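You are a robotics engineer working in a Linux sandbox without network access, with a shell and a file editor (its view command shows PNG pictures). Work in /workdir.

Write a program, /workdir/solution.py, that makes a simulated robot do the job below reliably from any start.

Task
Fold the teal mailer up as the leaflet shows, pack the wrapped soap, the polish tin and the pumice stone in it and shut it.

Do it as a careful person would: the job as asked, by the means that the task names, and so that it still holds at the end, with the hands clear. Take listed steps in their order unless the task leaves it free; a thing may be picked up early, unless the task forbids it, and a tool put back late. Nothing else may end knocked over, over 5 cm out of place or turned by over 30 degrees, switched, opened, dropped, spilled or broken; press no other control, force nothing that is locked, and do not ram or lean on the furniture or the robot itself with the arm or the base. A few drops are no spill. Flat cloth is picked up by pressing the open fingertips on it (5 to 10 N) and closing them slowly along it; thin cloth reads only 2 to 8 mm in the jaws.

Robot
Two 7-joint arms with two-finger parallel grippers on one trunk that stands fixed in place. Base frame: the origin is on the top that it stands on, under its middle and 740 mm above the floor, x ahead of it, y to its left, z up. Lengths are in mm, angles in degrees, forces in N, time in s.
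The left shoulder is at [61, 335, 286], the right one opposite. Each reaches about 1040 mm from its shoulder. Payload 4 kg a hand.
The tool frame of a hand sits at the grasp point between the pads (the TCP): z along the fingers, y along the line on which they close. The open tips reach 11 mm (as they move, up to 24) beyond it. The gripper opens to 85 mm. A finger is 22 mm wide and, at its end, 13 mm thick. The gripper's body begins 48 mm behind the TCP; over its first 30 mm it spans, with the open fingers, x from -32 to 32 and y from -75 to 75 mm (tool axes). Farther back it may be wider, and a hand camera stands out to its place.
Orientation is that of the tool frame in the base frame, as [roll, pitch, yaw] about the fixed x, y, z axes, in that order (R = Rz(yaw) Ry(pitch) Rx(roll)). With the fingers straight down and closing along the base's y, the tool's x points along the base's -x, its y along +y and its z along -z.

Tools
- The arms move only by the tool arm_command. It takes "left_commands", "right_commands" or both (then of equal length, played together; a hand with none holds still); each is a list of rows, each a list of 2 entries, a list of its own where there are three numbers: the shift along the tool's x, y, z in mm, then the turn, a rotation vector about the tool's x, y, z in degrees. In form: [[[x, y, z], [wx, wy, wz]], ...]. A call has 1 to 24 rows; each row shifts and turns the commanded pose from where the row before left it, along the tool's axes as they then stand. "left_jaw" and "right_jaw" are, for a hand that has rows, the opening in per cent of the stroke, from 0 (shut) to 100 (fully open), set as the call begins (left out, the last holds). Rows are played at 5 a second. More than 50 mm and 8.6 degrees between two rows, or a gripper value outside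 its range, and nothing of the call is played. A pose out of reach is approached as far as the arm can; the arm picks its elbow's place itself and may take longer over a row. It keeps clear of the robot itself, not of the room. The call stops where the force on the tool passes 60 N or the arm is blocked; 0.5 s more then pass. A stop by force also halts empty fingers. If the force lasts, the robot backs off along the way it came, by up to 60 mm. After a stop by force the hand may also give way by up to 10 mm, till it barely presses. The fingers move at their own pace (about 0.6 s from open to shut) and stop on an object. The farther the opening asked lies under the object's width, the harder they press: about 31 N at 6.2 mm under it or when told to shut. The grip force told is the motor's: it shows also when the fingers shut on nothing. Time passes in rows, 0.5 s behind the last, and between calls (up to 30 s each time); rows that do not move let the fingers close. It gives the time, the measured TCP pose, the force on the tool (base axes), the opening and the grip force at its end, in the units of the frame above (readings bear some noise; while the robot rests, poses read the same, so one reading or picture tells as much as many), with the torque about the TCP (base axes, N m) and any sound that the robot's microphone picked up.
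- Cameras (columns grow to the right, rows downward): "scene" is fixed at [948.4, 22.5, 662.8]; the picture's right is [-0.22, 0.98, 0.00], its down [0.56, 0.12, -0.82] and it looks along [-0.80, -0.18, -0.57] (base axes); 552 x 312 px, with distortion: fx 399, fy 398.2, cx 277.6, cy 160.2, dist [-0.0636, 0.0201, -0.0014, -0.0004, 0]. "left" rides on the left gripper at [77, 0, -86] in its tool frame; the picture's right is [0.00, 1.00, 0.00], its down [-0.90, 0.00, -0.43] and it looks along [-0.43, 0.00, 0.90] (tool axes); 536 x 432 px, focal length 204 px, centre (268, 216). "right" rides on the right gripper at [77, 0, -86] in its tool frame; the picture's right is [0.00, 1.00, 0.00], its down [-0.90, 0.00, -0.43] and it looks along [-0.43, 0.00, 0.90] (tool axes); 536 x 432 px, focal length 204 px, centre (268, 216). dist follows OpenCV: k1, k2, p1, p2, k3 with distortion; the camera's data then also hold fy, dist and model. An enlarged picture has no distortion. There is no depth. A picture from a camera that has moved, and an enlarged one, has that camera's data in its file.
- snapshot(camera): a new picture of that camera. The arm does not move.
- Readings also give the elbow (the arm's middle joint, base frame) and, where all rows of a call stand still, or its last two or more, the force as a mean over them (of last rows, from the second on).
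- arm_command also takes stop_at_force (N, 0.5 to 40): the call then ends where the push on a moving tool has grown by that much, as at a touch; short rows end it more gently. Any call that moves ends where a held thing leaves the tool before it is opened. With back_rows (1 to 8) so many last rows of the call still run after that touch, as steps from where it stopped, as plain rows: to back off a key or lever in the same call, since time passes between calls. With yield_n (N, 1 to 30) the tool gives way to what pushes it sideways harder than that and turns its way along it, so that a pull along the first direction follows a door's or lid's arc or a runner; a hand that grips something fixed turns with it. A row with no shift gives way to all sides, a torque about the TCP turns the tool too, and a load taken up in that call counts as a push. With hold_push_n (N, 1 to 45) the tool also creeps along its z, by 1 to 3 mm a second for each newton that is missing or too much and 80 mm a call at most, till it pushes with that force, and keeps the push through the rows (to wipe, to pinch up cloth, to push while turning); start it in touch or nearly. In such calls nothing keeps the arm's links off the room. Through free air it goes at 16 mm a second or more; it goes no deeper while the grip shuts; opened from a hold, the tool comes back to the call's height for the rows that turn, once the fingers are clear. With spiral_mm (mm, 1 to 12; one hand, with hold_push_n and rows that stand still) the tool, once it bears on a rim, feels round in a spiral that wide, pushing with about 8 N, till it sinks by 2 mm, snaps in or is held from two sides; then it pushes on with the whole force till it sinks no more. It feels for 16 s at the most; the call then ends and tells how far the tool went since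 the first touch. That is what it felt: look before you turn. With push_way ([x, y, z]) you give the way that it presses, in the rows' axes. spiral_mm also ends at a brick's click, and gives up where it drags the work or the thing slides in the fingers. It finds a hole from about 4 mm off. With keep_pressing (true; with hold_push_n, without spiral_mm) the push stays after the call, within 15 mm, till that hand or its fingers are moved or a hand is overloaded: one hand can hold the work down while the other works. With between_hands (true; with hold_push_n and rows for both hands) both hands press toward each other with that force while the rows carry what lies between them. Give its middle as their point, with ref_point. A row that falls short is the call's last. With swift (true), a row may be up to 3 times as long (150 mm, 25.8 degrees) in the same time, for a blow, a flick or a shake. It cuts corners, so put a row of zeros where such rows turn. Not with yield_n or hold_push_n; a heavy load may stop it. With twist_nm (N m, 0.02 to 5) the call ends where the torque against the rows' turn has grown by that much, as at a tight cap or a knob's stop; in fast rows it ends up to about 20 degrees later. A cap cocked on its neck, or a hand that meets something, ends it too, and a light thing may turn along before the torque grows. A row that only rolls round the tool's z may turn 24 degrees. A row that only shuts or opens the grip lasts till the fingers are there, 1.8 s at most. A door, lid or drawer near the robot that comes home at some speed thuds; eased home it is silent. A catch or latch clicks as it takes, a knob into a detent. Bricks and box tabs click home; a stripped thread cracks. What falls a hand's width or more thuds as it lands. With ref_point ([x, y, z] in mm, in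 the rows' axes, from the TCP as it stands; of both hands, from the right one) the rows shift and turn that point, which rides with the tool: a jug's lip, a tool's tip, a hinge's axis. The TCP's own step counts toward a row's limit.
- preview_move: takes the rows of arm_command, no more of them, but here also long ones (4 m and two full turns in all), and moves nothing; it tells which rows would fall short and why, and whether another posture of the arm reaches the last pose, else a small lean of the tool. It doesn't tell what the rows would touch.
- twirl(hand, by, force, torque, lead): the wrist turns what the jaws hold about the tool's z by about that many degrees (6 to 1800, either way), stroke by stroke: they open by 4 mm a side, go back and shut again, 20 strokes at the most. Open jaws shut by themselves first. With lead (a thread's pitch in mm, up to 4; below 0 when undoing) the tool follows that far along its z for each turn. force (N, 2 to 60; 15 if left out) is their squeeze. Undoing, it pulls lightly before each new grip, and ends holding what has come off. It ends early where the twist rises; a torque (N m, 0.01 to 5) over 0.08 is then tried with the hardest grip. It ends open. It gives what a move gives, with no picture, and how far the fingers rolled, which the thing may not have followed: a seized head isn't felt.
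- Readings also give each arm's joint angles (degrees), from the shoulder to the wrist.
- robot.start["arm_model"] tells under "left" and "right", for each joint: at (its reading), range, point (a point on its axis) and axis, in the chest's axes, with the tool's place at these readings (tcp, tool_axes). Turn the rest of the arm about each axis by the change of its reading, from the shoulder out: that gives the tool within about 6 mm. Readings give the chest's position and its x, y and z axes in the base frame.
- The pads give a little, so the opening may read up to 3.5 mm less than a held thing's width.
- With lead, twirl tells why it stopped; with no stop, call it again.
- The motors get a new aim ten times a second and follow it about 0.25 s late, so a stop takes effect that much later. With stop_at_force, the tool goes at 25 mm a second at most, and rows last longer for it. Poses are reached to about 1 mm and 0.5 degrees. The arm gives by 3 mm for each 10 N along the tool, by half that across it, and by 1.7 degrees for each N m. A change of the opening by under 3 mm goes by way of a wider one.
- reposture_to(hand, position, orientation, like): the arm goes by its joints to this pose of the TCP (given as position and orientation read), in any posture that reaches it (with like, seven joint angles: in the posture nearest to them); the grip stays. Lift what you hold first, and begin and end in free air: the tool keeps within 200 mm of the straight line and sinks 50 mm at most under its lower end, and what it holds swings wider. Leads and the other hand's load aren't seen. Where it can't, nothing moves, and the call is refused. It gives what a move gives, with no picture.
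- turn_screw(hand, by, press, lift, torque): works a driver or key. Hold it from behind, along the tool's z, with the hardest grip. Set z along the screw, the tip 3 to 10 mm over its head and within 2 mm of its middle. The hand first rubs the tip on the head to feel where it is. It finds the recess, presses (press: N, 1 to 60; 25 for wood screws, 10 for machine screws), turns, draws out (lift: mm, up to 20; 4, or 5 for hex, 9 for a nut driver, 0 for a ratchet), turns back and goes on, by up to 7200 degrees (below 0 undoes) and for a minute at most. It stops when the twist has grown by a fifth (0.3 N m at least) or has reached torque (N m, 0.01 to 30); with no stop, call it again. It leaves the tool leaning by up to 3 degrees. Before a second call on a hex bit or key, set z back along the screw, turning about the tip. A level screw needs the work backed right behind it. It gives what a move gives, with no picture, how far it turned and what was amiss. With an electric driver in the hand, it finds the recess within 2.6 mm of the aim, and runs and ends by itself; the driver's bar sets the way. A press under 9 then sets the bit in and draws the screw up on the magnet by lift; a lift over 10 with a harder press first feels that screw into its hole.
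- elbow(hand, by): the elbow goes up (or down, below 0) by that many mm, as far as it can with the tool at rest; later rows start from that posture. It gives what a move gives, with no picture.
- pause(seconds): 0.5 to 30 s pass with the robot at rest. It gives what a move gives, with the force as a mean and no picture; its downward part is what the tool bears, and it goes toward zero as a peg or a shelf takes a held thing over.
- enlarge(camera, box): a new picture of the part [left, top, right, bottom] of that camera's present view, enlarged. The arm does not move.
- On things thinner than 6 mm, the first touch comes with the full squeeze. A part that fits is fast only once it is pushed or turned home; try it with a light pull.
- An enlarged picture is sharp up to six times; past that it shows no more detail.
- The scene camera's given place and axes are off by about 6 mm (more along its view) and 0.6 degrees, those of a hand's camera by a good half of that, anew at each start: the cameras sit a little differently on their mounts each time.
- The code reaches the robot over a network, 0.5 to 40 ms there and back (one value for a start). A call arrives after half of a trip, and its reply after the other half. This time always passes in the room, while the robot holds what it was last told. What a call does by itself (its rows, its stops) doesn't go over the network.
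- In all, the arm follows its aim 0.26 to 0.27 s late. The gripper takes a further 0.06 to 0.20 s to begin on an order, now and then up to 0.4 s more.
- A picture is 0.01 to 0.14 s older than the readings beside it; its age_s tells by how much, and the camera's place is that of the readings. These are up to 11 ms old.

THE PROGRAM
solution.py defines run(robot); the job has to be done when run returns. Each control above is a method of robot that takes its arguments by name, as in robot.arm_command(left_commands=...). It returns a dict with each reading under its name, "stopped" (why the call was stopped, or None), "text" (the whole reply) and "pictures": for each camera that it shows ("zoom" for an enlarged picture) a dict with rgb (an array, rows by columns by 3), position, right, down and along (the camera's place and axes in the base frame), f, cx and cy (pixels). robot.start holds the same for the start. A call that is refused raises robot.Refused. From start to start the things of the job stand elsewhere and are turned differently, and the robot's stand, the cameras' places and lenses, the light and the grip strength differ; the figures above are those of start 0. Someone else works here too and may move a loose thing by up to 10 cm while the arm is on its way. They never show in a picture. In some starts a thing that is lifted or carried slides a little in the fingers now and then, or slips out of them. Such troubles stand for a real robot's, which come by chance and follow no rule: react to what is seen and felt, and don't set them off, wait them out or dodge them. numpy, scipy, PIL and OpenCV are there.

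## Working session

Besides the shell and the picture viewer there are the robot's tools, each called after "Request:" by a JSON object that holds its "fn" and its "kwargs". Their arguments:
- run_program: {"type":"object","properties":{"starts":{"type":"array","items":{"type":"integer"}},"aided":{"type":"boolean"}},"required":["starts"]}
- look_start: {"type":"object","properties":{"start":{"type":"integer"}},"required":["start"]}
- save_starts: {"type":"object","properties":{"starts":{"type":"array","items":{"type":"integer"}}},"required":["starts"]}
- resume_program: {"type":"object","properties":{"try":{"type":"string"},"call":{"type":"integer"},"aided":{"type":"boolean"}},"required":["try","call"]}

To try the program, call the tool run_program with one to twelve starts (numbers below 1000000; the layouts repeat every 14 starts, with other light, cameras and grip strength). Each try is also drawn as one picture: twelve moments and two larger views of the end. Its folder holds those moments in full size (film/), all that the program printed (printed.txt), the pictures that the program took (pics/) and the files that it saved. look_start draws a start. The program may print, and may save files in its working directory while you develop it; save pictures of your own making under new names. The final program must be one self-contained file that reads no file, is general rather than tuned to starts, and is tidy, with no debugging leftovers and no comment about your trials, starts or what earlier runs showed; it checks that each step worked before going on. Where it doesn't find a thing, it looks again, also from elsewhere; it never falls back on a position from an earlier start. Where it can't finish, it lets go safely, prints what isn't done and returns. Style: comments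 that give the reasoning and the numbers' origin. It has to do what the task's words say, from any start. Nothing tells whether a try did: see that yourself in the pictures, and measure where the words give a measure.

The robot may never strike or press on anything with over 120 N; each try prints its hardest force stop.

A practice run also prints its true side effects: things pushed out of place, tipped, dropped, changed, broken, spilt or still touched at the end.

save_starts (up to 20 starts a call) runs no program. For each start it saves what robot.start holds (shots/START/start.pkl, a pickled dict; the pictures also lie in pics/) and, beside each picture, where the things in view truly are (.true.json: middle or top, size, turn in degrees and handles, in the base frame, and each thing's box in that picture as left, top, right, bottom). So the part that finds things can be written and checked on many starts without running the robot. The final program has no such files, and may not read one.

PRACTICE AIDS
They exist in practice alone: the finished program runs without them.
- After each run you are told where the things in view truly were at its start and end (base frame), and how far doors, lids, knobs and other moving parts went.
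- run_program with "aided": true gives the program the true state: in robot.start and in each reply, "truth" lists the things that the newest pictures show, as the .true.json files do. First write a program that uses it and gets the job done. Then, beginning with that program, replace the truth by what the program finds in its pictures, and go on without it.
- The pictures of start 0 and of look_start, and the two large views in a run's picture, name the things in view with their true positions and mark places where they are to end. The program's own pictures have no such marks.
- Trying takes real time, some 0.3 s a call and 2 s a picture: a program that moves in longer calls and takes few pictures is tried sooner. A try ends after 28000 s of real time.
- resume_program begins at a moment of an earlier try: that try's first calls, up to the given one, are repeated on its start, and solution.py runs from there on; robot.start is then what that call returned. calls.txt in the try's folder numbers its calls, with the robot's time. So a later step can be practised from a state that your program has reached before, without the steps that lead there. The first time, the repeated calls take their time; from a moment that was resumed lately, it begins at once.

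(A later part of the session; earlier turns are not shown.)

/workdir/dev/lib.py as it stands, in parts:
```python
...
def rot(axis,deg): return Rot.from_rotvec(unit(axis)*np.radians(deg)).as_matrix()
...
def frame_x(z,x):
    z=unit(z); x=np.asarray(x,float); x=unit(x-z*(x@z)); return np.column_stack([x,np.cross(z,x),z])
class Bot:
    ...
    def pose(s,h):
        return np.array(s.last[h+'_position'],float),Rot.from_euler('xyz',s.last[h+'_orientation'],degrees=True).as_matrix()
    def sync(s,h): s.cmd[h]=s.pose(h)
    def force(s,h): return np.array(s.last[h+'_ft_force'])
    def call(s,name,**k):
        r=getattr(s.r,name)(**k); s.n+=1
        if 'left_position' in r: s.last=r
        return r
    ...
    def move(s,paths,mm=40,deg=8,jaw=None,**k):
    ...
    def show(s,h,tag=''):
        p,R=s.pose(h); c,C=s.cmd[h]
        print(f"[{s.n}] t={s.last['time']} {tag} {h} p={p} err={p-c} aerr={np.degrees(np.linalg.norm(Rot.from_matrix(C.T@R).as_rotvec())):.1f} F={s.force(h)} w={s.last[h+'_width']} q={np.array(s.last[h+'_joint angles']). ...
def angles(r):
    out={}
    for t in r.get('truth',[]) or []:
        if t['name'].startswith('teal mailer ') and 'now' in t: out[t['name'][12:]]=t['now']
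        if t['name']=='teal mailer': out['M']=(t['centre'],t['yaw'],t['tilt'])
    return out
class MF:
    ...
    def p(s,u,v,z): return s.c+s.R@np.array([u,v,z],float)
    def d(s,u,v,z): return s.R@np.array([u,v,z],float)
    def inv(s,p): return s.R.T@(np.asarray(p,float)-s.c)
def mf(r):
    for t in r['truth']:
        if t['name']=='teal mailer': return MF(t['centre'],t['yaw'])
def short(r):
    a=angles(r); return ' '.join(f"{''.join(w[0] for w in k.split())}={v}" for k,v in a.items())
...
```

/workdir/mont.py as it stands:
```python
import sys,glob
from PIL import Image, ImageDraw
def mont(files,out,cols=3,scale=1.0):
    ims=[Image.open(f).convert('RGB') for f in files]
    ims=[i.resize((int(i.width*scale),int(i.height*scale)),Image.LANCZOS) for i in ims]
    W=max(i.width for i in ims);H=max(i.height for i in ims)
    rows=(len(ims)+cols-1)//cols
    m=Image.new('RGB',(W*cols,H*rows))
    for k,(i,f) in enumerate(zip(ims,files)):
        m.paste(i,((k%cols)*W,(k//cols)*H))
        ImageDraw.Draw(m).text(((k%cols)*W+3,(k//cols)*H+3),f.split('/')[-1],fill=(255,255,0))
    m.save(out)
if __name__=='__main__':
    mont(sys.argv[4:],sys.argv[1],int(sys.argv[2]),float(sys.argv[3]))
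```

Request:
{"fn": "run_program", "kwargs": {"starts": [3], "aided": true}}

```text
start 3: the program ran to its end; ended at 28 s after 21 calls; force stops 0; side effects: none; picture: runs/009_start3/film.png
truly, at the start (base frame, mm): teal mailer middle [266.0, -64.0, 2.0], turned 79.0 degrees; wrapped soap middle [292.0, 239.0, 9.0], turned -12.0 degrees; teal mailer inside top [263.0, -63.0, 3.0], turned 79.0 degrees; polish tin middle [206.0, 323.0, 9.0], turned -16.0 degrees; pumice stone middle [157.0, 201.0, 9.0], turned 19.0 degrees; teal mailer right front ear middle [375.0, 42.0, 2.0], turned to -0.0 degrees (shut 90.0, open 0.0); teal mailer front wall middle [352.0, -81.0, 2.0], turned to -0.0 degrees (shut 90.0, open 0.0); teal mailer right outer wall middle [292.0, 67.0, 2.0], turned to 0.0 degrees (shut 90.0, open 0.0); teal mailer right wall top middle [299.0, 100.0, 2.0], turned to 0.0 degrees (shut 90.0, open 0.0); teal mailer right inner wall middle [306.0, 133.0, 2.0], turned to 0.0 degrees (shut 90.0, open 0.0); teal mailer right back ear middle [207.0, 75.0, 2.0], turned to 0.0 degrees (shut 90.0, open 0.0); teal mailer back wall middle [181.0, -47.0, 2.0], turned to -0.0 degrees (shut 90.0, open 0.0); teal mailer left front ear middle [326.0, -203.0, 2.0], turned to -0.0 degrees (shut 90.0, open 0.0); terminal cap middle [295.0, 395.0, 13.0], turned 90.0 degrees; teal mailer left outer wall middle [240.0, -196.0, 2.0], turned to -0.0 degrees (shut 90.0, open 0.0); terminal cap middle [295.0, 450.0, 13.0], turned 90.0 degrees
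truly, at the end (base frame, mm): teal mailer middle [266.0, -64.0, 2.0], turned 79.0 degrees; wrapped soap middle [292.0, 239.0, 9.0], turned -12.0 degrees; teal mailer inside top [263.0, -63.0, 3.0], turned 79.0 degrees; polish tin middle [206.0, 323.0, 9.0], turned -16.0 degrees; pumice stone middle [157.0, 201.0, 9.0], turned 19.0 degrees; teal mailer front wall middle [352.0, -81.0, 2.0], turned to -0.0 degrees (shut 90.0, open 0.0); teal mailer right front ear middle [375.0, 42.0, 2.0], turned to -0.0 degrees (shut 90.0, open 0.0); teal mailer left front ear middle [326.0, -203.0, 2.0], turned to -0.0 degrees (shut 90.0, open 0.0); teal mailer right outer wall middle [292.0, 67.0, 2.0], turned to 0.0 degrees (shut 90.0, open 0.0); teal mailer left outer wall middle [240.0, -196.0, 2.0], turned to -0.0 degrees (shut 90.0, open 0.0); teal mailer right wall top middle [299.0, 100.0, 2.0], turned to 0.0 degrees (shut 90.0, open 0.0); teal mailer left wall top middle [234.0, -229.0, 2.0], turned to 0.0 degrees (shut 90.0, open 0.0); teal mailer right inner wall middle [306.0, 133.0, 2.0], turned to 0.0 degrees (shut 90.0, open 0.0)
truly, parts that move: teal mailer right front ear turns from 90 (shut) to 0 (open) degrees: -0 at the start, -0 to -0 on the way, -0 at the end; teal mailer front wall turns from 90 (shut) to 0 (open) degrees: -0 at the start, -0 to -0 on the way, -0 at the end; teal mailer right outer wall turns from 90 (shut) to 0 (open) degrees: 0 at the start, 0 to 0 on the way, 0 at the end; teal mailer right wall top turns from 90 (shut) to 0 (open) degrees: 0 at the start, 0 to 0 on the way, 0 at the end; teal mailer right inner wall turns from 90 (shut) to 0 (open) degrees: 0 at the start, 0 to 0 on the way, 0 at the end; teal mailer right back ear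 turns from 90 (shut) to 0 (open) degrees: 0 at the start, 0 to 0 on the way, 0 at the end; teal mailer back wall turns from 90 (shut) to 0 (open) degrees: -0 at the start, -0 to -0 on the way, -0 at the end; teal mailer left front ear turns from 90 (shut) to 0 (open) degrees: -0 at the start, -0 to -0 on the way, -0 at the end
[1] t=10.2  right p=[ 550.2 -130.   330.1] err=[0.2 0.  0.1] aerr=0.2 F=[ 0.5 -0.9  0.3] w=85.3 q=[ -9.  34.   1.  90. -64.  84. -56.]
[2] t=13.3  left p=[548.6 100.1 209.9] err=[-1.4  0.1 -0.1] aerr=0.1 F=[-0.3  0.8 -0.8] w=85.1 q=[  3.  43. -44.  73.  29.  75.  44.]
[7] t=17.1  left p=[550.4  -0.7 279.3] err=[ 0.4 -0.7 -0.7] aerr=0.2 F=[ 0.3  0.7 -0.7] w=0.1 q=[ 18.  47. -44.  50.  30.  92.  40.]
[11] t=22.2  left p=[550.    0.3 280.2] err=[0.  0.3 0.2] aerr=0.1 F=[ 0.5 -0.2 -0.4] w=0.0 q=[ 14.  51. -60.  50.  43.  96. 125.]
[13] t=23.0  left p=[550.   0. 280.] err=[0. 0. 0.] aerr=0.1 F=[ 0.2  0.6 -0.1] w=0.0 q=[ 14.  51. -60.  50.  43.  96. 125.]
[14] t=23.7  left p=[550.7 -14.  279.5] err=[ 0.7  1.  -0.5] aerr=0.1 F=[ 0.9 -0.5  0.3] w=0.0 q=[ 16.  52. -59.  47.  43.  97. 125.]
[15] t=24.4  left p=[550.6 -28.7 280.4] err=[0.6 1.3 0.4] aerr=0.1 F=[0.1 0.  0.4] w=0.0 q=[ 19.  53. -58.  44.  43.  98. 125.]
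[16] t=25.2  left p=[550.3 -45.6 280.8] err=[ 0.3 -0.6  0.8] aerr=0.1 F=[ 0.4 -0.5 -0.2] w=0.0 q=[ 22.  54. -57.  40.  44.  99. 125.]
[17] t=25.9  left p=[550.  -59.9 280.4] err=[0.  0.1 0.4] aerr=0.1 F=[ 0.   0.3 -0.4] w=0.0 q=[ 24.  56. -56.  36.  44. 101. 125.]
[18] t=26.7  left p=[549.9 -74.6 281.1] err=[-0.1  0.4  1.1] aerr=0.1 F=[0.2 0.2 0.1] w=0.0 q=[ 28.  57. -56.  32.  45. 102. 126.]
[19] t=27.4  left p=[549.9 -89.4 280.7] err=[-0.1  0.6  0.7] aerr=0.0 F=[ 0.3 -0.4 -0.3] w=0.0 q=[ 30.  58. -54.  27.  46. 104. 127.]
[20] t=28.1  left p=[ 548.7 -104.1  279.7] err=[-1.3  0.9 -0.3] aerr=0.1 F=[ 0.4  0.4 -0.3] w=0.0 q=[ 34.  60. -53.  22.  46. 106. 128.]
```

```bash
cd /workdir; python3 mont.py pics/m.png 3 1.0 $(ls runs/009_start3/pics/*.png | grep -v /000 | tail -6)
```

```text
(no output)
```

View /workdir/pics/m.png

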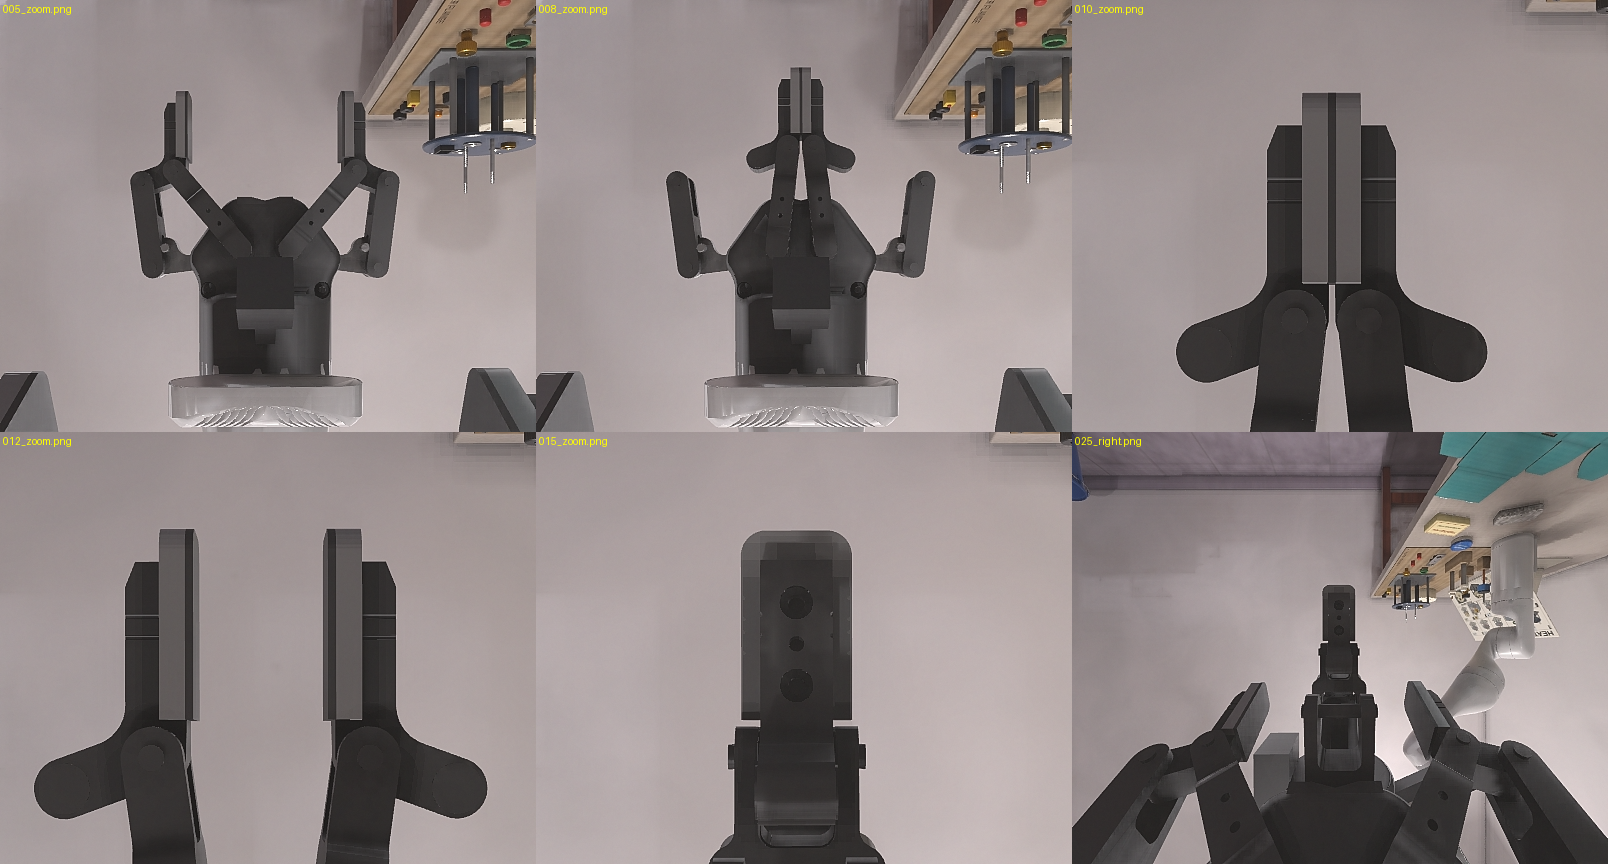

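```bash
cd /workdir; cat >> dev/lib.py <<'EOF'
def tipz(w): return 24-56.9+np.sqrt(57.15**2-(w/2-5.5)**2)
def at(p,R,pt): return np.asarray(p,float)-R@np.asarray(pt,float),R
EOF
cat > dev/t2.py <<'EOF'
def run(robot):
    b=Bot(robot); M=mf(robot.start)
    D=frame_x([0,0,-1],M.d(0,1,0))
    Rr=rot(M.d(1,0,0),20)@D
    b.go('right',M.p(-30,0,45),Rr,jaw=0); b.show('right')
    r=b.move({'right':[b.cmd['right']]*8},hold_push_n=25,keep_pressing=True); b.sync('right'); b.show('right')
    w=60; R=rot(M.d(0,1,0),7)@D; pt=np.array([0,w/2,tipz(w)])
    def tip(): p,R=b.pose('left'); return M.inv(p+R@pt)
    def go(u,z,**k):
        r=b.go('left',*at(M.p(u,0,z),R,pt),**k); print(b.n,'tip',tip(),'F',M.R.T@b.force('left'),short(r)[:120]); return r
    go(240,100,jaw=w/.85); go(240,8)
    go(240,-5,mm=1,stop_at_force=3)
    z=tip()[2]+0.7
    go(240,z)
    go(222,z,mm=1,stop_at_force=3)
    u=tip()[0]
    for du,dz in [(0.5,0),(0.5,2),(0.6,4),(0.8,8),(1.5,14),(3,20),(6,28),(12,35),(20,40)]:
        go(u-du,z+dz,mm=2)
    b.call('snapshot',camera='left')
EOF
./mk dev/lib.py dev/t2.py
```

```text
built
```

Request:
{"fn": "run_program", "kwargs": {"starts": [3], "aided": true}}

```text
start 3: the program ran to its end; ended at 25 s after 17 calls; force stops 0; side effects: set box is still touched; picture: runs/010_start3/film.png
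truly, at the start (base frame, mm): teal mailer middle [266.0, -64.0, 2.0], turned 79.0 degrees; wrapped soap middle [292.0, 239.0, 9.0], turned -12.0 degrees; teal mailer inside top [263.0, -63.0, 3.0], turned 79.0 degrees; polish tin middle [206.0, 323.0, 9.0], turned -16.0 degrees; pumice stone middle [157.0, 201.0, 9.0], turned 19.0 degrees; teal mailer right front ear middle [375.0, 42.0, 2.0], turned to -0.0 degrees (shut 90.0, open 0.0); teal mailer front wall middle [352.0, -81.0, 2.0], turned to -0.0 degrees (shut 90.0, open 0.0); teal mailer right outer wall middle [292.0, 67.0, 2.0], turned to 0.0 degrees (shut 90.0, open 0.0); teal mailer right wall top middle [299.0, 100.0, 2.0], turned to 0.0 degrees (shut 90.0, open 0.0); teal mailer right inner wall middle [306.0, 133.0, 2.0], turned to 0.0 degrees (shut 90.0, open 0.0); teal mailer right back ear middle [207.0, 75.0, 2.0], turned to 0.0 degrees (shut 90.0, open 0.0); teal mailer back wall middle [181.0, -47.0, 2.0], turned to -0.0 degrees (shut 90.0, open 0.0); teal mailer left front ear middle [326.0, -203.0, 2.0], turned to -0.0 degrees (shut 90.0, open 0.0); terminal cap middle [295.0, 395.0, 13.0], turned 90.0 degrees; teal mailer left outer wall middle [240.0, -196.0, 2.0], turned to -0.0 degrees (shut 90.0, open 0.0); terminal cap middle [295.0, 450.0, 13.0], turned 90.0 degrees
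truly, at the end (base frame, mm): teal mailer middle [266.0, -64.0, 2.0], turned 79.0 degrees; wrapped soap middle [292.0, 239.0, 9.0], turned -12.0 degrees; teal mailer inside top [262.0, -63.0, 3.0], turned 79.0 degrees; pumice stone middle [157.0, 201.0, 9.0], turned 19.0 degrees; teal mailer right wall top middle [299.0, 101.0, 2.0], turned to -0.0 degrees (shut 90.0, open 0.0); teal mailer right inner wall middle [305.0, 133.0, 2.0], turned to -0.0 degrees (shut 90.0, open 0.0); teal mailer right outer wall middle [292.0, 67.0, 2.0], turned to 0.0 degrees (shut 90.0, open 0.0); teal mailer back wall middle [181.0, -47.0, 2.0], turned to 0.0 degrees (shut 90.0, open 0.0); teal mailer front wall middle [351.0, -81.0, 2.0], turned to 0.0 degrees (shut 90.0, open 0.0); teal mailer left outer wall middle [240.0, -195.0, 2.0], turned to 0.0 degrees (shut 90.0, open 0.0); teal mailer right back ear middle [207.0, 75.0, 2.0], turned to 0.0 degrees (shut 90.0, open 0.0); teal mailer right front ear middle [375.0, 42.0, 2.0], turned to 0.0 degrees (shut 90.0, open 0.0); teal mailer left back ear middle [158.0, -170.0, 2.0], turned to 0.0 degrees (shut 90.0, open 0.0); teal mailer left front ear middle [326.0, -203.0, 2.0], turned to 0.0 degrees (shut 90.0, open 0.0); teal mailer left wall top middle [233.0, -229.0, 2.0], turned to -0.0 degrees (shut 90.0, open 0.0); teal mailer lid middle [97.0, -30.0, 2.0], turned to -0.0 degrees (shut 90.0, open 0.0)
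truly, parts that move: teal mailer right front ear turns from 90 (shut) to 0 (open) degrees: -0 at the start, -0 to -0 on the way, 0 at the end; teal mailer front wall turns from 90 (shut) to 0 (open) degrees: -0 at the start, -0 to -0 on the way, 0 at the end; teal mailer right outer wall turns from 90 (shut) to 0 (open) degrees: 0 at the start, 0 to 0 on the way, 0 at the end; teal mailer right wall top turns from 90 (shut) to 0 (open) degrees: 0 at the start, 0 to 0 on the way, -0 at the end; teal mailer right inner wall turns from 90 (shut) to 0 (open) degrees: 0 at the start, 0 to 0 on the way, -0 at the end; teal mailer right back ear turns from 90 (shut) to 0 (open) degrees: 0 at the start, 0 to 0 on the way, 0 at the end; teal mailer back wall turns from 90 (shut) to 0 (open) degrees: -0 at the start, -0 to -0 on the way, 0 at the end; teal mailer left front ear turns from 90 (shut) to 0 (open) degrees: -0 at the start, -0 to -0 on the way, 0 at the end
4 tip [240.1   0.7   7.3] F [-0.4 -0.4  1. ] M=([266.0, -64.0, 2.0], 79.0, 0) riw=-0.0 rwt=-0.0 row=0.0 bw=0.0 fw=0.0 low=0.0 rbe=0.0 lbe=0.0 rfe=0.0 lfe=0.0 lwt=-0.
  STOPPED stopped in row 10 (left hand): the force on the tool changed by as much as was asked; the commanded pose now lies on the row's line, as far along as the tool got
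5 tip [239.5   0.2   0.9] F [0.3 0.7 0.4] M=([266.0, -64.0, 2.0], 79.0, 0) riw=-0.0 rwt=-0.0 row=0.0 bw=0.0 fw=0.0 low=0.0 rbe=0.0 rfe=0.0 lbe=0.0 lfe=0.0 lwt=-0.
6 tip [239.5   1.2   1.9] F [-0.1 -0.2  0.4] M=([266.0, -64.0, 2.0], 79.0, 0) riw=-0.0 rwt=-0.0 row=0.0 bw=0.0 fw=0.0 low=0.0 rbe=0.0 lbe=0.0 rfe=0.0 lfe=0.0 lwt=-0.
  STOPPED stopped in row 15 (left hand): the force on the tool changed by as much as was asked; the commanded pose now lies on the row's line, as far along as the tool got
7 tip [227.5   0.7   3.1] F [-0.8  1.   2.5] M=([266.0, -64.0, 2.0], 79.0, 0) riw=-0.0 rwt=-0.0 row=0.0 bw=0.0 fw=0.0 low=0.0 rbe=0.0 rfe=0.0 lbe=0.0 lfe=0.0 lwt=-0.
8 tip [229.    0.3   2. ] F [1.1 2.2 5.4] M=([266.0, -64.0, 2.0], 79.0, 0) riw=-0.0 rwt=-0.0 row=0.0 bw=0.0 fw=0.0 low=0.0 rbe=0.0 rfe=0.0 lbe=0.0 lfe=0.0 lwt=-0.
9 tip [227.6   0.    3.3] F [-0.1  1.3  2.1] M=([266.0, -64.0, 2.0], 79.0, 0) riw=-0.0 rwt=-0.0 row=0.0 bw=0.0 fw=0.0 low=0.0 rbe=0.0 rfe=0.0 lbe=0.0 lfe=0.0 lwt=-0.
10 tip [227.   -0.6   5. ] F [ 0.2 -0.4  0.2] M=([266.0, -64.0, 2.0], 79.0, 0) riw=-0.0 rwt=-0.0 row=0.0 bw=0.0 fw=0.0 low=0.0 rbe=0.0 rfe=0.0 lbe=0.0 lfe=0.0 lwt=-0.
11 tip [226.7  -1.    8.7] F [ 0.7 -0.1  0.2] M=([266.0, -64.0, 2.0], 79.0, 0) riw=-0.0 rwt=-0.0 row=0.0 bw=0.0 fw=0.0 low=0.0 rfe=0.0 rbe=0.0 lbe=0.0 lfe=0.0 lwt=-0.
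12 tip [225.8  -0.8  14.8] F [0.2 0.9 0.6] M=([266.0, -64.0, 2.0], 79.0, 0) riw=-0.0 rwt=-0.0 row=0.0 bw=0.0 fw=0.0 low=0.0 rbe=0.0 rfe=0.0 lbe=0.0 lfe=0.0 lwt=-0.
13 tip [224.5  -0.6  20.3] F [-0.5  0.2  0. ] M=([266.0, -64.0, 2.0], 79.0, 0) riw=-0.0 rwt=-0.0 row=0.0 bw=0.0 fw=0.0 low=0.0 rbe=0.0 rfe=0.0 lbe=0.0 lfe=0.0 lwt=-0.
14 tip [221.5  -1.2  28.8] F [-0.1 -0.3  0.3] M=([266.0, -64.0, 2.0], 79.0, 0) riw=-0.0 rwt=-0.0 row=0.0 bw=0.0 fw=0.0 low=0.0 rfe=0.0 rbe=0.0 lbe=0.0 lfe=0.0 lwt=-0.
15 tip [215.3  -1.   35.8] F [-0.5  0.7 -0.3] M=([266.0, -64.0, 2.0], 79.0, 0) riw=-0.0 rwt=-0.0 row=0.0 bw=0.0 fw=0.0 low=0.0 rbe=0.0 rfe=0.0 lbe=0.0 lfe=0.0 lwt=-0.
16 tip [206.6  -0.7  39.9] F [ 0.4 -0.4 -0.4] M=([266.0, -64.0, 2.0], 79.0, 0) rwt=-0.0 riw=-0.0 row=0.0 bw=0.0 fw=0.0 low=0.0 rbe=0.0 rfe=0.0 lbe=0.0 lfe=0.0 lwt=-0.
```

```bash
cd /workdir; python3 - <<'EOF'
s=open('dev/t2.py').read()
s=s.replace("w=60; R=rot(M.d(0,1,0),7)@D","w=85; R=rot(M.d(0,1,0),3.5)@D").replace("z=tip()[2]+0.7","z=tip()[2]-0.4").replace("[:120]","[:70]")
open('dev/t2.py','w').write(s)
EOF
./mk dev/lib.py dev/t2.py
```

```text
built
```

Request:
{"fn": "resume_program", "kwargs": {"try": "runs/010_start3", "call": 0, "aided": true}}

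```text
refused: call: 1 to 17 in that try
```

Request:
{"fn": "run_program", "kwargs": {"starts": [3], "aided": true}}

```text
start 3: the program ran to its end; ended at 24 s after 17 calls; force stops 0; side effects: set box is still touched; picture: runs/011_start3/film.png
truly, at the start (base frame, mm): teal mailer middle [266.0, -64.0, 2.0], turned 79.0 degrees; wrapped soap middle [292.0, 239.0, 9.0], turned -12.0 degrees; teal mailer inside top [263.0, -63.0, 3.0], turned 79.0 degrees; polish tin middle [206.0, 323.0, 9.0], turned -16.0 degrees; pumice stone middle [157.0, 201.0, 9.0], turned 19.0 degrees; teal mailer right front ear middle [375.0, 42.0, 2.0], turned to -0.0 degrees (shut 90.0, open 0.0); teal mailer front wall middle [352.0, -81.0, 2.0], turned to -0.0 degrees (shut 90.0, open 0.0); teal mailer right outer wall middle [292.0, 67.0, 2.0], turned to 0.0 degrees (shut 90.0, open 0.0); teal mailer right wall top middle [299.0, 100.0, 2.0], turned to 0.0 degrees (shut 90.0, open 0.0); teal mailer right inner wall middle [306.0, 133.0, 2.0], turned to 0.0 degrees (shut 90.0, open 0.0); teal mailer right back ear middle [207.0, 75.0, 2.0], turned to 0.0 degrees (shut 90.0, open 0.0); teal mailer back wall middle [181.0, -47.0, 2.0], turned to -0.0 degrees (shut 90.0, open 0.0); teal mailer left front ear middle [326.0, -203.0, 2.0], turned to -0.0 degrees (shut 90.0, open 0.0); terminal cap middle [295.0, 395.0, 13.0], turned 90.0 degrees; teal mailer left outer wall middle [240.0, -196.0, 2.0], turned to -0.0 degrees (shut 90.0, open 0.0); terminal cap middle [295.0, 450.0, 13.0], turned 90.0 degrees
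truly, at the end (base frame, mm): teal mailer middle [266.0, -64.0, 2.0], turned 79.0 degrees; wrapped soap middle [292.0, 239.0, 9.0], turned -12.0 degrees; teal mailer inside top [262.0, -63.0, 3.0], turned 79.0 degrees; polish tin middle [206.0, 323.0, 9.0], turned -16.0 degrees; pumice stone middle [157.0, 201.0, 9.0], turned 19.0 degrees; teal mailer right wall top middle [299.0, 101.0, 2.0], turned to -0.0 degrees (shut 90.0, open 0.0); teal mailer right inner wall middle [305.0, 133.0, 2.0], turned to -0.0 degrees (shut 90.0, open 0.0); teal mailer right outer wall middle [292.0, 67.0, 2.0], turned to 0.0 degrees (shut 90.0, open 0.0); teal mailer back wall middle [181.0, -47.0, 2.0], turned to 0.0 degrees (shut 90.0, open 0.0); teal mailer front wall middle [351.0, -81.0, 2.0], turned to 0.0 degrees (shut 90.0, open 0.0); teal mailer left outer wall middle [240.0, -195.0, 2.0], turned to 0.0 degrees (shut 90.0, open 0.0); teal mailer right back ear middle [207.0, 75.0, 2.0], turned to 0.0 degrees (shut 90.0, open 0.0); teal mailer right front ear middle [375.0, 42.0, 2.0], turned to 0.0 degrees (shut 90.0, open 0.0); teal mailer left back ear middle [158.0, -170.0, 2.0], turned to 0.0 degrees (shut 90.0, open 0.0); teal mailer left front ear middle [326.0, -203.0, 2.0], turned to 0.0 degrees (shut 90.0, open 0.0); teal mailer left wall top middle [234.0, -229.0, 2.0], turned to -0.0 degrees (shut 90.0, open 0.0)
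truly, parts that move: teal mailer right front ear turns from 90 (shut) to 0 (open) degrees: -0 at the start, -0 to -0 on the way, 0 at the end; teal mailer front wall turns from 90 (shut) to 0 (open) degrees: -0 at the start, -0 to -0 on the way, 0 at the end; teal mailer right outer wall turns from 90 (shut) to 0 (open) degrees: 0 at the start, 0 to 0 on the way, 0 at the end; teal mailer right wall top turns from 90 (shut) to 0 (open) degrees: 0 at the start, 0 to 0 on the way, -0 at the end; teal mailer right inner wall turns from 90 (shut) to 0 (open) degrees: 0 at the start, 0 to 0 on the way, -0 at the end; teal mailer right back ear turns from 90 (shut) to 0 (open) degrees: 0 at the start, 0 to 0 on the way, 0 at the end; teal mailer back wall turns from 90 (shut) to 0 (open) degrees: -0 at the start, -0 to -0 on the way, 0 at the end; teal mailer left front ear turns from 90 (shut) to 0 (open) degrees: -0 at the start, -0 to -0 on the way, 0 at the end
[1] t=2.0  right p=[258.9 -94.   45.1] err=[-1.4 -0.6  0.1] aerr=0.2 F=[-0.1  0.1 -0.2] w=0.0 q=[ 29.  37.  -9. 120. -15.  38. 146.]
[2] t=4.1  right p=[252.2 -92.1  28.5] err=[0. 0. 0.] aerr=0.0 F=[ 2.5 -3.3 23.9] w=0.0 q=[ 29.  39. -10. 122. -15.  34. 145.]
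3 tip [239.8  -1.2  97.9] F [ 1.7 -0.3  0. ] M=([266.0, -64.0, 2.0], 79.0, 0) bw=0.0 fw=0.0 low=0.0 riw=-0.0 rwt=-0
4 tip [241.2  -0.4   7.6] F [ 0.6  0.3 -0.2] M=([266.0, -64.0, 2.0], 79.0, 0) riw=-0.0 rwt=-0.0 row=0.0 bw=0.0 fw=0
  STOPPED stopped in row 10 (left hand): the force on the tool changed by as much as was asked; the commanded pose now lies on the row's line, as far along as the tool got
5 tip [241.   -0.8   0.6] F [0.3 0.1 0. ] M=([266.0, -64.0, 2.0], 79.0, 0) riw=-0.0 rwt=-0.0 row=0.0 bw=0.0 fw=0
6 tip [240.3  -0.1   0.5] F [ 1.9 -0.5  2.5] M=([266.0, -64.0, 2.0], 79.0, 0) riw=-0.0 rwt=-0.0 row=0.0 bw=0.0 fw=0
  STOPPED stopped in row 1 (left hand): the force on the tool changed by as much as was asked; the commanded pose now lies on the row's line, as far along as the tool got
7 tip [239.8   0.4   0.5] F [-0.2 -0.4  1.1] M=([266.0, -64.0, 2.0], 79.0, 0) riw=-0.0 rwt=-0.0 row=0.0 bw=0.0 fw=0
8 tip [240.1  -0.5   0.6] F [0.1 0.2 3.4] M=([266.0, -64.0, 2.0], 79.0, 0) riw=-0.0 rwt=-0.0 row=0.0 bw=0.0 fw=0
9 tip [239.    1.    2.6] F [ 0.5  0.1 -0.1] M=([266.0, -64.0, 2.0], 79.0, 0) riw=-0.0 rwt=-0.0 row=0.0 bw=0.0 fw=0
10 tip [239.3  -0.2   5.1] F [-0.3 -0.3  0.4] M=([266.0, -64.0, 2.0], 79.0, 0) riw=-0.0 rwt=-0.0 row=0.0 bw=0.0 fw=0
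11 tip [238.9  -0.4   8.6] F [ 0.9 -0.4  0.2] M=([266.0, -64.0, 2.0], 79.0, 0) riw=-0.0 rwt=-0.0 row=0.0 bw=0.0 fw=0
12 tip [238.4  -0.2  14.5] F [0.1 0.5 0.7] M=([266.0, -64.0, 2.0], 79.0, 0) riw=-0.0 rwt=-0.0 row=0.0 bw=0.0 fw=0
13 tip [236.8   0.4  20.4] F [-0.6 -0.7  1.1] M=([266.0, -64.0, 2.0], 79.0, 0) riw=-0.0 rwt=-0.0 row=0.0 bw=0.0 fw=0
14 tip [233.7  -0.3  27.8] F [ 0.6  0.1 -0.3] M=([266.0, -64.0, 2.0], 79.0, 0) riw=-0.0 rwt=-0.0 row=0.0 bw=0.0 fw=0
15 tip [227.8   0.7  35.8] F [-1.3 -0.6 -0.6] M=([266.0, -64.0, 2.0], 79.0, 0) riw=-0.0 rwt=-0.0 row=0.0 bw=0.0 fw=0
16 tip [218.8   0.5  40.4] F [-0.2  0.3 -0.4] M=([266.0, -64.0, 2.0], 79.0, 0) rwt=-0.0 riw=-0.0 row=0.0 bw=0.0 fw=0
```

```bash
cd /workdir; cat > dev/t2.py <<'EOF'
def run(robot):
    b=Bot(robot); M=mf(robot.start)
    D=frame_x([0,0,-1],M.d(0,1,0))
    w=85; R=rot(M.d(0,1,0),3.5)@D; pt=np.array([0,w/2,tipz(w)])
    def tip(): p,R=b.pose('left'); return M.inv(p+R@pt)
    def go(u,z,**k):
        r=b.go('left',*at(M.p(u,0,z),R,pt),**k); a=angles(r); print(b.n,(u,z),'tip',tip(),'F',M.R.T@b.force('left'),b.last['left_width'],[a.get(k) for k in ('M','right outer wall','right wall top','right inner wall')]); return r
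    for u in (233,231,230,229,228,227): go(u,0.2,mm=1)
    for u,z in [(227,2),(226.8,4),(226.5,8),(225.5,14),(224,20),(221,28),(215,35),(207,40)]: go(u,z,mm=2)
    b.call('snapshot',camera='left')
EOF
./mk dev/lib.py dev/t2.py
```

```text
built
```

Request:
{"fn": "resume_program", "kwargs": {"try": "runs/011_start3", "call": 5, "aided": true}}

```text
start 3: the program ran to its end; ended at 28 s after 15 calls; force stops 0; side effects: set box is still touched; set box right inner is still touched; picture: runs/012_start3/film.png
truly, at the start (base frame, mm): teal mailer middle [266.0, -64.0, 2.0], turned 79.0 degrees; wrapped soap middle [292.0, 239.0, 9.0], turned -12.0 degrees; teal mailer inside top [263.0, -63.0, 3.0], turned 79.0 degrees; polish tin middle [206.0, 323.0, 9.0], turned -16.0 degrees; pumice stone middle [157.0, 201.0, 9.0], turned 19.0 degrees; teal mailer right front ear middle [375.0, 42.0, 2.0], turned to -0.0 degrees (shut 90.0, open 0.0); teal mailer front wall middle [352.0, -81.0, 2.0], turned to -0.0 degrees (shut 90.0, open 0.0); teal mailer right outer wall middle [292.0, 67.0, 2.0], turned to 0.0 degrees (shut 90.0, open 0.0); teal mailer right wall top middle [299.0, 100.0, 2.0], turned to 0.0 degrees (shut 90.0, open 0.0); teal mailer right inner wall middle [306.0, 133.0, 2.0], turned to 0.0 degrees (shut 90.0, open 0.0); teal mailer right back ear middle [207.0, 75.0, 2.0], turned to 0.0 degrees (shut 90.0, open 0.0); teal mailer back wall middle [181.0, -47.0, 2.0], turned to -0.0 degrees (shut 90.0, open 0.0); teal mailer left front ear middle [326.0, -203.0, 2.0], turned to -0.0 degrees (shut 90.0, open 0.0); terminal cap middle [295.0, 395.0, 13.0], turned 90.0 degrees; teal mailer left outer wall middle [240.0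, -196.0, 2.0], turned to -0.0 degrees (shut 90.0, open 0.0); terminal cap middle [295.0, 450.0, 13.0], turned 90.0 degrees
truly, at the end (base frame, mm): teal mailer middle [266.0, -64.0, 2.0], turned 79.0 degrees; wrapped soap middle [292.0, 239.0, 9.0], turned -12.0 degrees; teal mailer inside top [262.0, -63.0, 3.0], turned 79.0 degrees; polish tin middle [206.0, 323.0, 9.0], turned -16.0 degrees; pumice stone middle [157.0, 201.0, 9.0], turned 19.0 degrees; teal mailer right inner wall middle [303.0, 125.0, 24.0], turned to 26.9 degrees (shut 90.0, open 0.0); teal mailer right wall top middle [298.0, 100.0, 2.0], turned to 16.6 degrees (shut 90.0, open 0.0); teal mailer right outer wall middle [292.0, 67.0, 1.0], turned to -0.1 degrees (shut 90.0, open 0.0); teal mailer back wall middle [181.0, -47.0, 2.0], turned to 0.0 degrees (shut 90.0, open 0.0); teal mailer front wall middle [351.0, -81.0, 2.0], turned to 0.0 degrees (shut 90.0, open 0.0); teal mailer left outer wall middle [240.0, -196.0, 2.0], turned to 0.0 degrees (shut 90.0, open 0.0); teal mailer right front ear middle [374.0, 42.0, 2.0], turned to 0.0 degrees (shut 90.0, open 0.0); teal mailer right back ear middle [206.0, 75.0, 2.0], turned to 0.0 degrees (shut 90.0, open 0.0); teal mailer left back ear middle [158.0, -170.0, 2.0], turned to 0.0 degrees (shut 90.0, open 0.0); teal mailer left front ear middle [326.0, -203.0, 2.0], turned to 0.0 degrees (shut 90.0, open 0.0); teal mailer left wall top middle [234.0, -229.0, 2.0], turned to -0.0 degrees (shut 90.0, open 0.0)
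truly, parts that move: teal mailer right front ear turns from 90 (shut) to 0 (open) degrees: -0 at the start, -0 to -0 on the way, 0 at the end; teal mailer front wall turns from 90 (shut) to 0 (open) degrees: -0 at the start, -0 to -0 on the way, 0 at the end; teal mailer right outer wall turns from 90 (shut) to 0 (open) degrees: 0 at the start, -0.1 to 2.5 on the way, -0.1 at the end; teal mailer right wall top turns from 90 (shut) to 0 (open) degrees: 0 at the start, 0 to 16.6 on the way, 16.6 at the end; teal mailer right inner wall turns from 90 (shut) to 0 (open) degrees: 0 at the start, 0 to 26.9 on the way, 26.9 at the end; teal mailer right back ear turns from 90 (shut) to 0 (open) degrees: 0 at the start, 0 to 0 on the way, 0 at the end; teal mailer back wall turns from 90 (shut) to 0 (open) degrees: -0 at the start, -0 to -0 on the way, 0 at the end; teal mailer left front ear turns from 90 (shut) to 0 (open) degrees: -0 at the start, -0 to -0 on the way, 0 at the end
1 (233, 0.2) tip [233.   -0.2   1. ] F [-0.6  0.5  0.6] 85.1 [([266.0, -64.0, 2.0], 79.0, 0), 0.0, -0.0, -0.0]
2 (231, 0.2) tip [230.6   0.    0.9] F [ 0.  -0.2 -0.1] 85.1 [([266.0, -64.0, 2.0], 79.0, 0), 0.0, -0.0, -0.0]
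3 (230, 0.2) tip [230.6  -1.1   1. ] F [-0.  -0.4  0. ] 85.1 [([266.0, -64.0, 2.0], 79.0, 0), 0.0, -0.0, -0.0]
4 (229, 0.2) tip [229.6  -1.    0.9] F [ 0.2 -0.2  0. ] 85.1 [([266.0, -64.0, 2.0], 79.0, 0), 0.0, -0.0, -0.0]
5 (228, 0.2) tip [229.5  -1.    1. ] F [ 3.8 -1.2 -0.1] 85.1 [([266.0, -64.0, 2.0], 79.0, 0), 0.0, -0.0, -0.0]
6 (227, 0.2) tip [229.4  -1.    0.9] F [3.9 0.4 0.3] 85.1 [([266.0, -64.0, 2.0], 79.0, 0), 0.0, -0.0, -0.0]
7 (227, 2) tip [229.4  -0.9   3.3] F [ 4.5 -0.8  0.1] 85.1 [([266.0, -64.0, 2.0], 79.0, 0), 0.6, 0.5, 0.4]
8 (226.8, 4) tip [229.2  -0.8   4.9] F [ 3.9  0.  -0.1] 85.1 [([266.0, -64.0, 2.0], 79.0, 0), 0.9, 0.9, 0.8]
9 (226.5, 8) tip [229.1  -0.6   7.2] F [4.6 0.4 0.6] 85.1 [([266.0, -64.0, 2.0], 79.0, 0), 0.9, 1.9, 1.8]
10 (225.5, 14) tip [227.7  -0.6  14.2] F [ 5.9 -0.2  0.2] 85.7 [([266.0, -64.0, 2.0], 79.0, 0), 1.2, 4.9, 4.8]
11 (224, 20) tip [226.   -0.6  21. ] F [ 5.6 -0.4  1.2] 85.7 [([266.0, -64.0, 2.0], 79.0, 0), 1.5, 7.8, 7.8]
12 (221, 28) tip [223.5  -0.4  28.8] F [ 5.  -0.8  0.7] 85.4 [([266.0, -64.0, 2.0], 79.0, 0), 2.5, 10.8, 10.6]
13 (215, 35) tip [218.4  -0.2  35.5] F [5.9 0.3 2.9] 85.4 [([266.0, -64.0, 2.0], 79.0, 0), -0.0, 16.3, 17.4]
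14 (207, 40) tip [212.   -0.4  43.2] F [10.  -0.2  6.3] 85.4 [([266.0, -64.0, 2.0], 79.0, 0), -0.1, 16.6, 26.8]
```

```bash
cd /workdir; cat > dev/t2.py <<'EOF'
def run(robot):
    b=Bot(robot); M=mf(robot.start)
    D=frame_x([0,0,-1],M.d(0,1,0))
    Rr=rot(M.d(0,1,0),-10)@rot(M.d(1,0,0),20)@D
    b.go('right',M.p(-80,0,45),Rr,jaw=0); b.show('right')
    r=b.move({'right':[b.cmd['right']]*8},hold_push_n=25,keep_pressing=True); b.sync('right'); b.show('right')
    w=85; R=rot(M.d(0,1,0),3.5)@D; pt=np.array([0,w/2,tipz(w)]); V=80
    def tip(): p,R=b.pose('left'); return M.inv(p+R@pt)
    def go(path,**k):
        r=b.move({'left':[at(M.p(u,V,z),R,pt) for u,z in path]},**k); a=angles(r); print(b.n,'tip',tip(),'F',M.R.T@b.force('left'),b.last['left_width'],[a.get(k) for k in ('M','back wall','right back ear')]); return r
    def arc(t,r): return (100+r*np.cos(np.radians(t)),1.5+r*np.sin(np.radians(t)))
    go([(157,100),(157,8)],jaw={'left':100}); go([(155,0)],mm=2); go([(148.5,0)],mm=2)
    go([arc(t,48.5) for t in (5,10,20,30)],mm=3)
    go([arc(45,49)],mm=3)
    go([(160,30)],mm=5); go([(155,8),(155,0)],mm=5)
    go([(148.5,0)]+[arc(t,48.5) for t in (5,10,20,30,45)]+[(125,34),(101.5,34)],mm=3)
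    go([(150,30)],mm=5)
    go([(150,70)],mm=10)
    pt=np.array([0,-6,24]); R=D
    go([(165,70),(165,12)],jaw={'left':0})
    for T in (110,130,150,170):
        go([arc(t,40) for t in range(40,T+1,10)],mm=5)
        go([arc(t,40) for t in range(T,39,-10)],mm=5)
    b.call('pause',seconds=20); print(angles(b.last))
    b.call('snapshot',camera='left')
EOF
./mk dev/lib.py dev/t2.py
```

```text
built
```

Request:
{"fn": "run_program", "kwargs": {"starts": [3], "aided": true}}

```text
start 3: the program ran to its end; ended at 92 s after 26 calls; force stops 0; side effects: set box is still touched; picture: runs/013_start3/film.png
truly, at the start (base frame, mm): teal mailer middle [266.0, -64.0, 2.0], turned 79.0 degrees; wrapped soap middle [292.0, 239.0, 9.0], turned -12.0 degrees; teal mailer inside top [263.0, -63.0, 3.0], turned 79.0 degrees; polish tin middle [206.0, 323.0, 9.0], turned -16.0 degrees; pumice stone middle [157.0, 201.0, 9.0], turned 19.0 degrees; teal mailer right front ear middle [375.0, 42.0, 2.0], turned to -0.0 degrees (shut 90.0, open 0.0); teal mailer front wall middle [352.0, -81.0, 2.0], turned to -0.0 degrees (shut 90.0, open 0.0); teal mailer right outer wall middle [292.0, 67.0, 2.0], turned to 0.0 degrees (shut 90.0, open 0.0); teal mailer right wall top middle [299.0, 100.0, 2.0], turned to 0.0 degrees (shut 90.0, open 0.0); teal mailer right inner wall middle [306.0, 133.0, 2.0], turned to 0.0 degrees (shut 90.0, open 0.0); teal mailer right back ear middle [207.0, 75.0, 2.0], turned to 0.0 degrees (shut 90.0, open 0.0); teal mailer back wall middle [181.0, -47.0, 2.0], turned to -0.0 degrees (shut 90.0, open 0.0); teal mailer left front ear middle [326.0, -203.0, 2.0], turned to -0.0 degrees (shut 90.0, open 0.0); terminal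 cap middle [295.0, 395.0, 13.0], turned 90.0 degrees; teal mailer left outer wall middle [240.0, -196.0, 2.0], turned to -0.0 degrees (shut 90.0, open 0.0); terminal cap middle [295.0, 450.0, 13.0], turned 90.0 degrees
truly, at the end (base frame, mm): teal mailer middle [265.0, -63.0, 2.0], turned 79.0 degrees; wrapped soap middle [292.0, 239.0, 9.0], turned -12.0 degrees; teal mailer inside top [261.0, -62.0, 3.0], turned 79.0 degrees; polish tin middle [206.0, 323.0, 9.0], turned -16.0 degrees; pumice stone middle [157.0, 201.0, 9.0], turned 19.0 degrees; teal mailer right back ear middle [200.0, 51.0, 27.0], turned to 91.4 degrees (shut 90.0, open 0.0); teal mailer left outer wall middle [240.0, -194.0, 2.0], turned to 0.1 degrees (shut 90.0, open 0.0); teal mailer left wall top middle [233.0, -227.0, 2.0], turned to -0.0 degrees (shut 90.0, open 0.0); teal mailer right outer wall middle [291.0, 69.0, 2.0], turned to 0.0 degrees (shut 90.0, open 0.0); teal mailer left back ear middle [157.0, -169.0, 2.0], turned to 0.0 degrees (shut 90.0, open 0.0); teal mailer right wall top middle [297.0, 102.0, 2.0], turned to -0.0 degrees (shut 90.0, open 0.0); teal mailer left front ear middle [326.0, -201.0, 2.0], turned to 0.0 degrees (shut 90.0, open 0.0); teal mailer right lid wing middle [117.0, 83.0, 2.0], turned to -0.0 degrees (shut 90.0, open 0.0); teal mailer right inner wall middle [303.0, 135.0, 2.0], turned to -0.0 degrees (shut 90.0, open 0.0); teal mailer back wall middle [180.0, -46.0, 2.0], turned to 0.0 degrees (shut 90.0, open 0.0); teal mailer front wall middle [350.0, -79.0, 2.0], turned to 0.0 degrees (shut 90.0, open 0.0)
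truly, parts that move: teal mailer right front ear turns from 90 (shut) to 0 (open) degrees: -0 at the start, -0 to -0 on the way, -0 at the end; teal mailer front wall turns from 90 (shut) to 0 (open) degrees: -0 at the start, -0 to -0 on the way, 0 at the end; teal mailer right outer wall turns from 90 (shut) to 0 (open) degrees: 0 at the start, 0 to 0.1 on the way, 0 at the end; teal mailer right wall top turns from 90 (shut) to 0 (open) degrees: 0 at the start, 0 to 0 on the way, -0 at the end; teal mailer right inner wall turns from 90 (shut) to 0 (open) degrees: 0 at the start, 0 to 0 on the way, -0 at the end; teal mailer right back ear turns from 90 (shut) to 0 (open) degrees: 0 at the start, 0 to 170.8 on the way, 91.4 at the end; teal mailer back wall turns from 90 (shut) to 0 (open) degrees: -0 at the start, -0 to -0 on the way, 0 at the end; teal mailer left front ear turns from 90 (shut) to 0 (open) degrees: -0 at the start, -0 to -0 on the way, 0 at the end
[1] t=2.2  right p=[ 249.6 -144.3   44.8] err=[-1.1 -1.8 -0.2] aerr=0.3 F=[-0.1 -0.2 -0.2] w=0.0 q=[  7.  36. -20. 132. -18.  26. 163.]
[2] t=4.3  right p=[ 245.  -139.2   28.2] err=[0. 0. 0.] aerr=0.0 F=[ 2.1 -6.5 23.7] w=0.0 q=[  8.  38. -21. 134. -19.  21. 163.]
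3 tip [159.   79.5   6.3] F [ 1.7 -0.4  0. ] 85.1 [([266.0, -64.0, 2.0], 79.0, 0), 0.0, -0.0]
4 tip [155.7  79.7   0.6] F [ 0.8 -0.5  0.4] 85.1 [([266.0, -64.0, 2.0], 79.0, 0), 0.0, -0.0]
5 tip [152.5  80.2   0.5] F [ 5.6 -0.6  1. ] 85.5 [([266.0, -64.0, 2.0], 79.0, 0), 0.0, -0.0]
6 tip [144.4  81.6  26.4] F [5.  2.6 2.1] 85.5 [([266.0, -64.0, 2.0], 79.0, 0), 0.0, 29.6]
7 tip [136.1  81.3  37.9] F [2.3 2.  1.9] 85.2 [([266.0, -64.0, 2.0], 79.0, 0), 0.0, 45.2]
8 tip [160.7  80.2  31.4] F [-0.2  0.8 -0.5] 85.2 [([266.0, -64.0, 2.0], 79.0, 0), 0.0, 18.0]
9 tip [154.9  80.4   0.7] F [-0.1 -0.6  0.8] 85.2 [([266.0, -64.0, 2.0], 79.0, 0), 0.0, 18.0]
11 tip [101.3  79.8  34.4] F [1.4 0.2 1.1] 85.2 [([266.0, -63.0, 2.0], 79.0, 0), 0.0, 90.0]
12 tip [151.7  79.6  31.7] F [ 0.1 -0.6  0.2] 85.2 [([265.0, -63.0, 2.0], 79.0, 0), 0.0, 43.3]
13 tip [151.4  80.6  71.2] F [-0.1 -0.3  0.3] 85.2 [([265.0, -63.0, 2.0], 79.0, 0), 0.0, 43.3]
14 tip [165.6  81.1  11.7] F [-0.4  0.3  0.4] 0.2 [([265.0, -63.0, 2.0], 79.0, 0), 0.0, 43.3]
15 tip [86.5 80.8 38.9] F [0.7 0.5 0.4] 0.2 [([265.0, -63.0, 2.0], 79.0, 0), 0.0, 116.8]
16 tip [133.3  79.6  29.7] F [4.5 0.9 7.4] 0.2 [([265.0, -63.0, 2.0], 79.0, 0), 0.0, 59.8]
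17 tip [74.1 80.1 32.3] F [ 0.4 -1.1  1. ] 0.2 [([265.0, -63.0, 2.0], 79.0, 0), 0.0, 135.1]
18 tip [133.6  79.8  29.6] F [4.2 0.7 5.6] 0.2 [([265.0, -63.0, 2.0], 79.0, 0), 0.0, 59.5]
19 tip [65.2 80.1 22.6] F [ 1.1 -1.2  0.5] 0.2 [([265.0, -63.0, 2.0], 79.0, 0), 0.0, 152.3]
20 tip [130.7  79.2  27.6] F [-0.2  1.1 -0.8] 0.2 [([265.0, -63.0, 2.0], 79.0, 0), 0.0, 79.0]
22 tip [61.  80.   9.4] F [-0.2  1.3  1.1] 0.2 [([265.0, -63.0, 2.0], 79.0, 0), 0.0, 170.8]
24 tip [130.8  80.8  28.3] F [ 0.  -0.6 -0.3] 0.2 [([265.0, -63.0, 2.0], 79.0, 0), 0.0, 91.5]
{'M': ([265.0, -63.0, 2.0], 79.0, 0), 'right back ear': 91.4, 'left outer wall': 0.1, 'left wall top': -0.0, 'right outer wall': 0.0, 'left back ear': 0.0, 'right wall top': -0.0, 'left front ear': 0.0, 'right lid wing': -0.0, 'right inner wall': -0.0, 'back wall': 0.0, 'front wall': 0.0}
```

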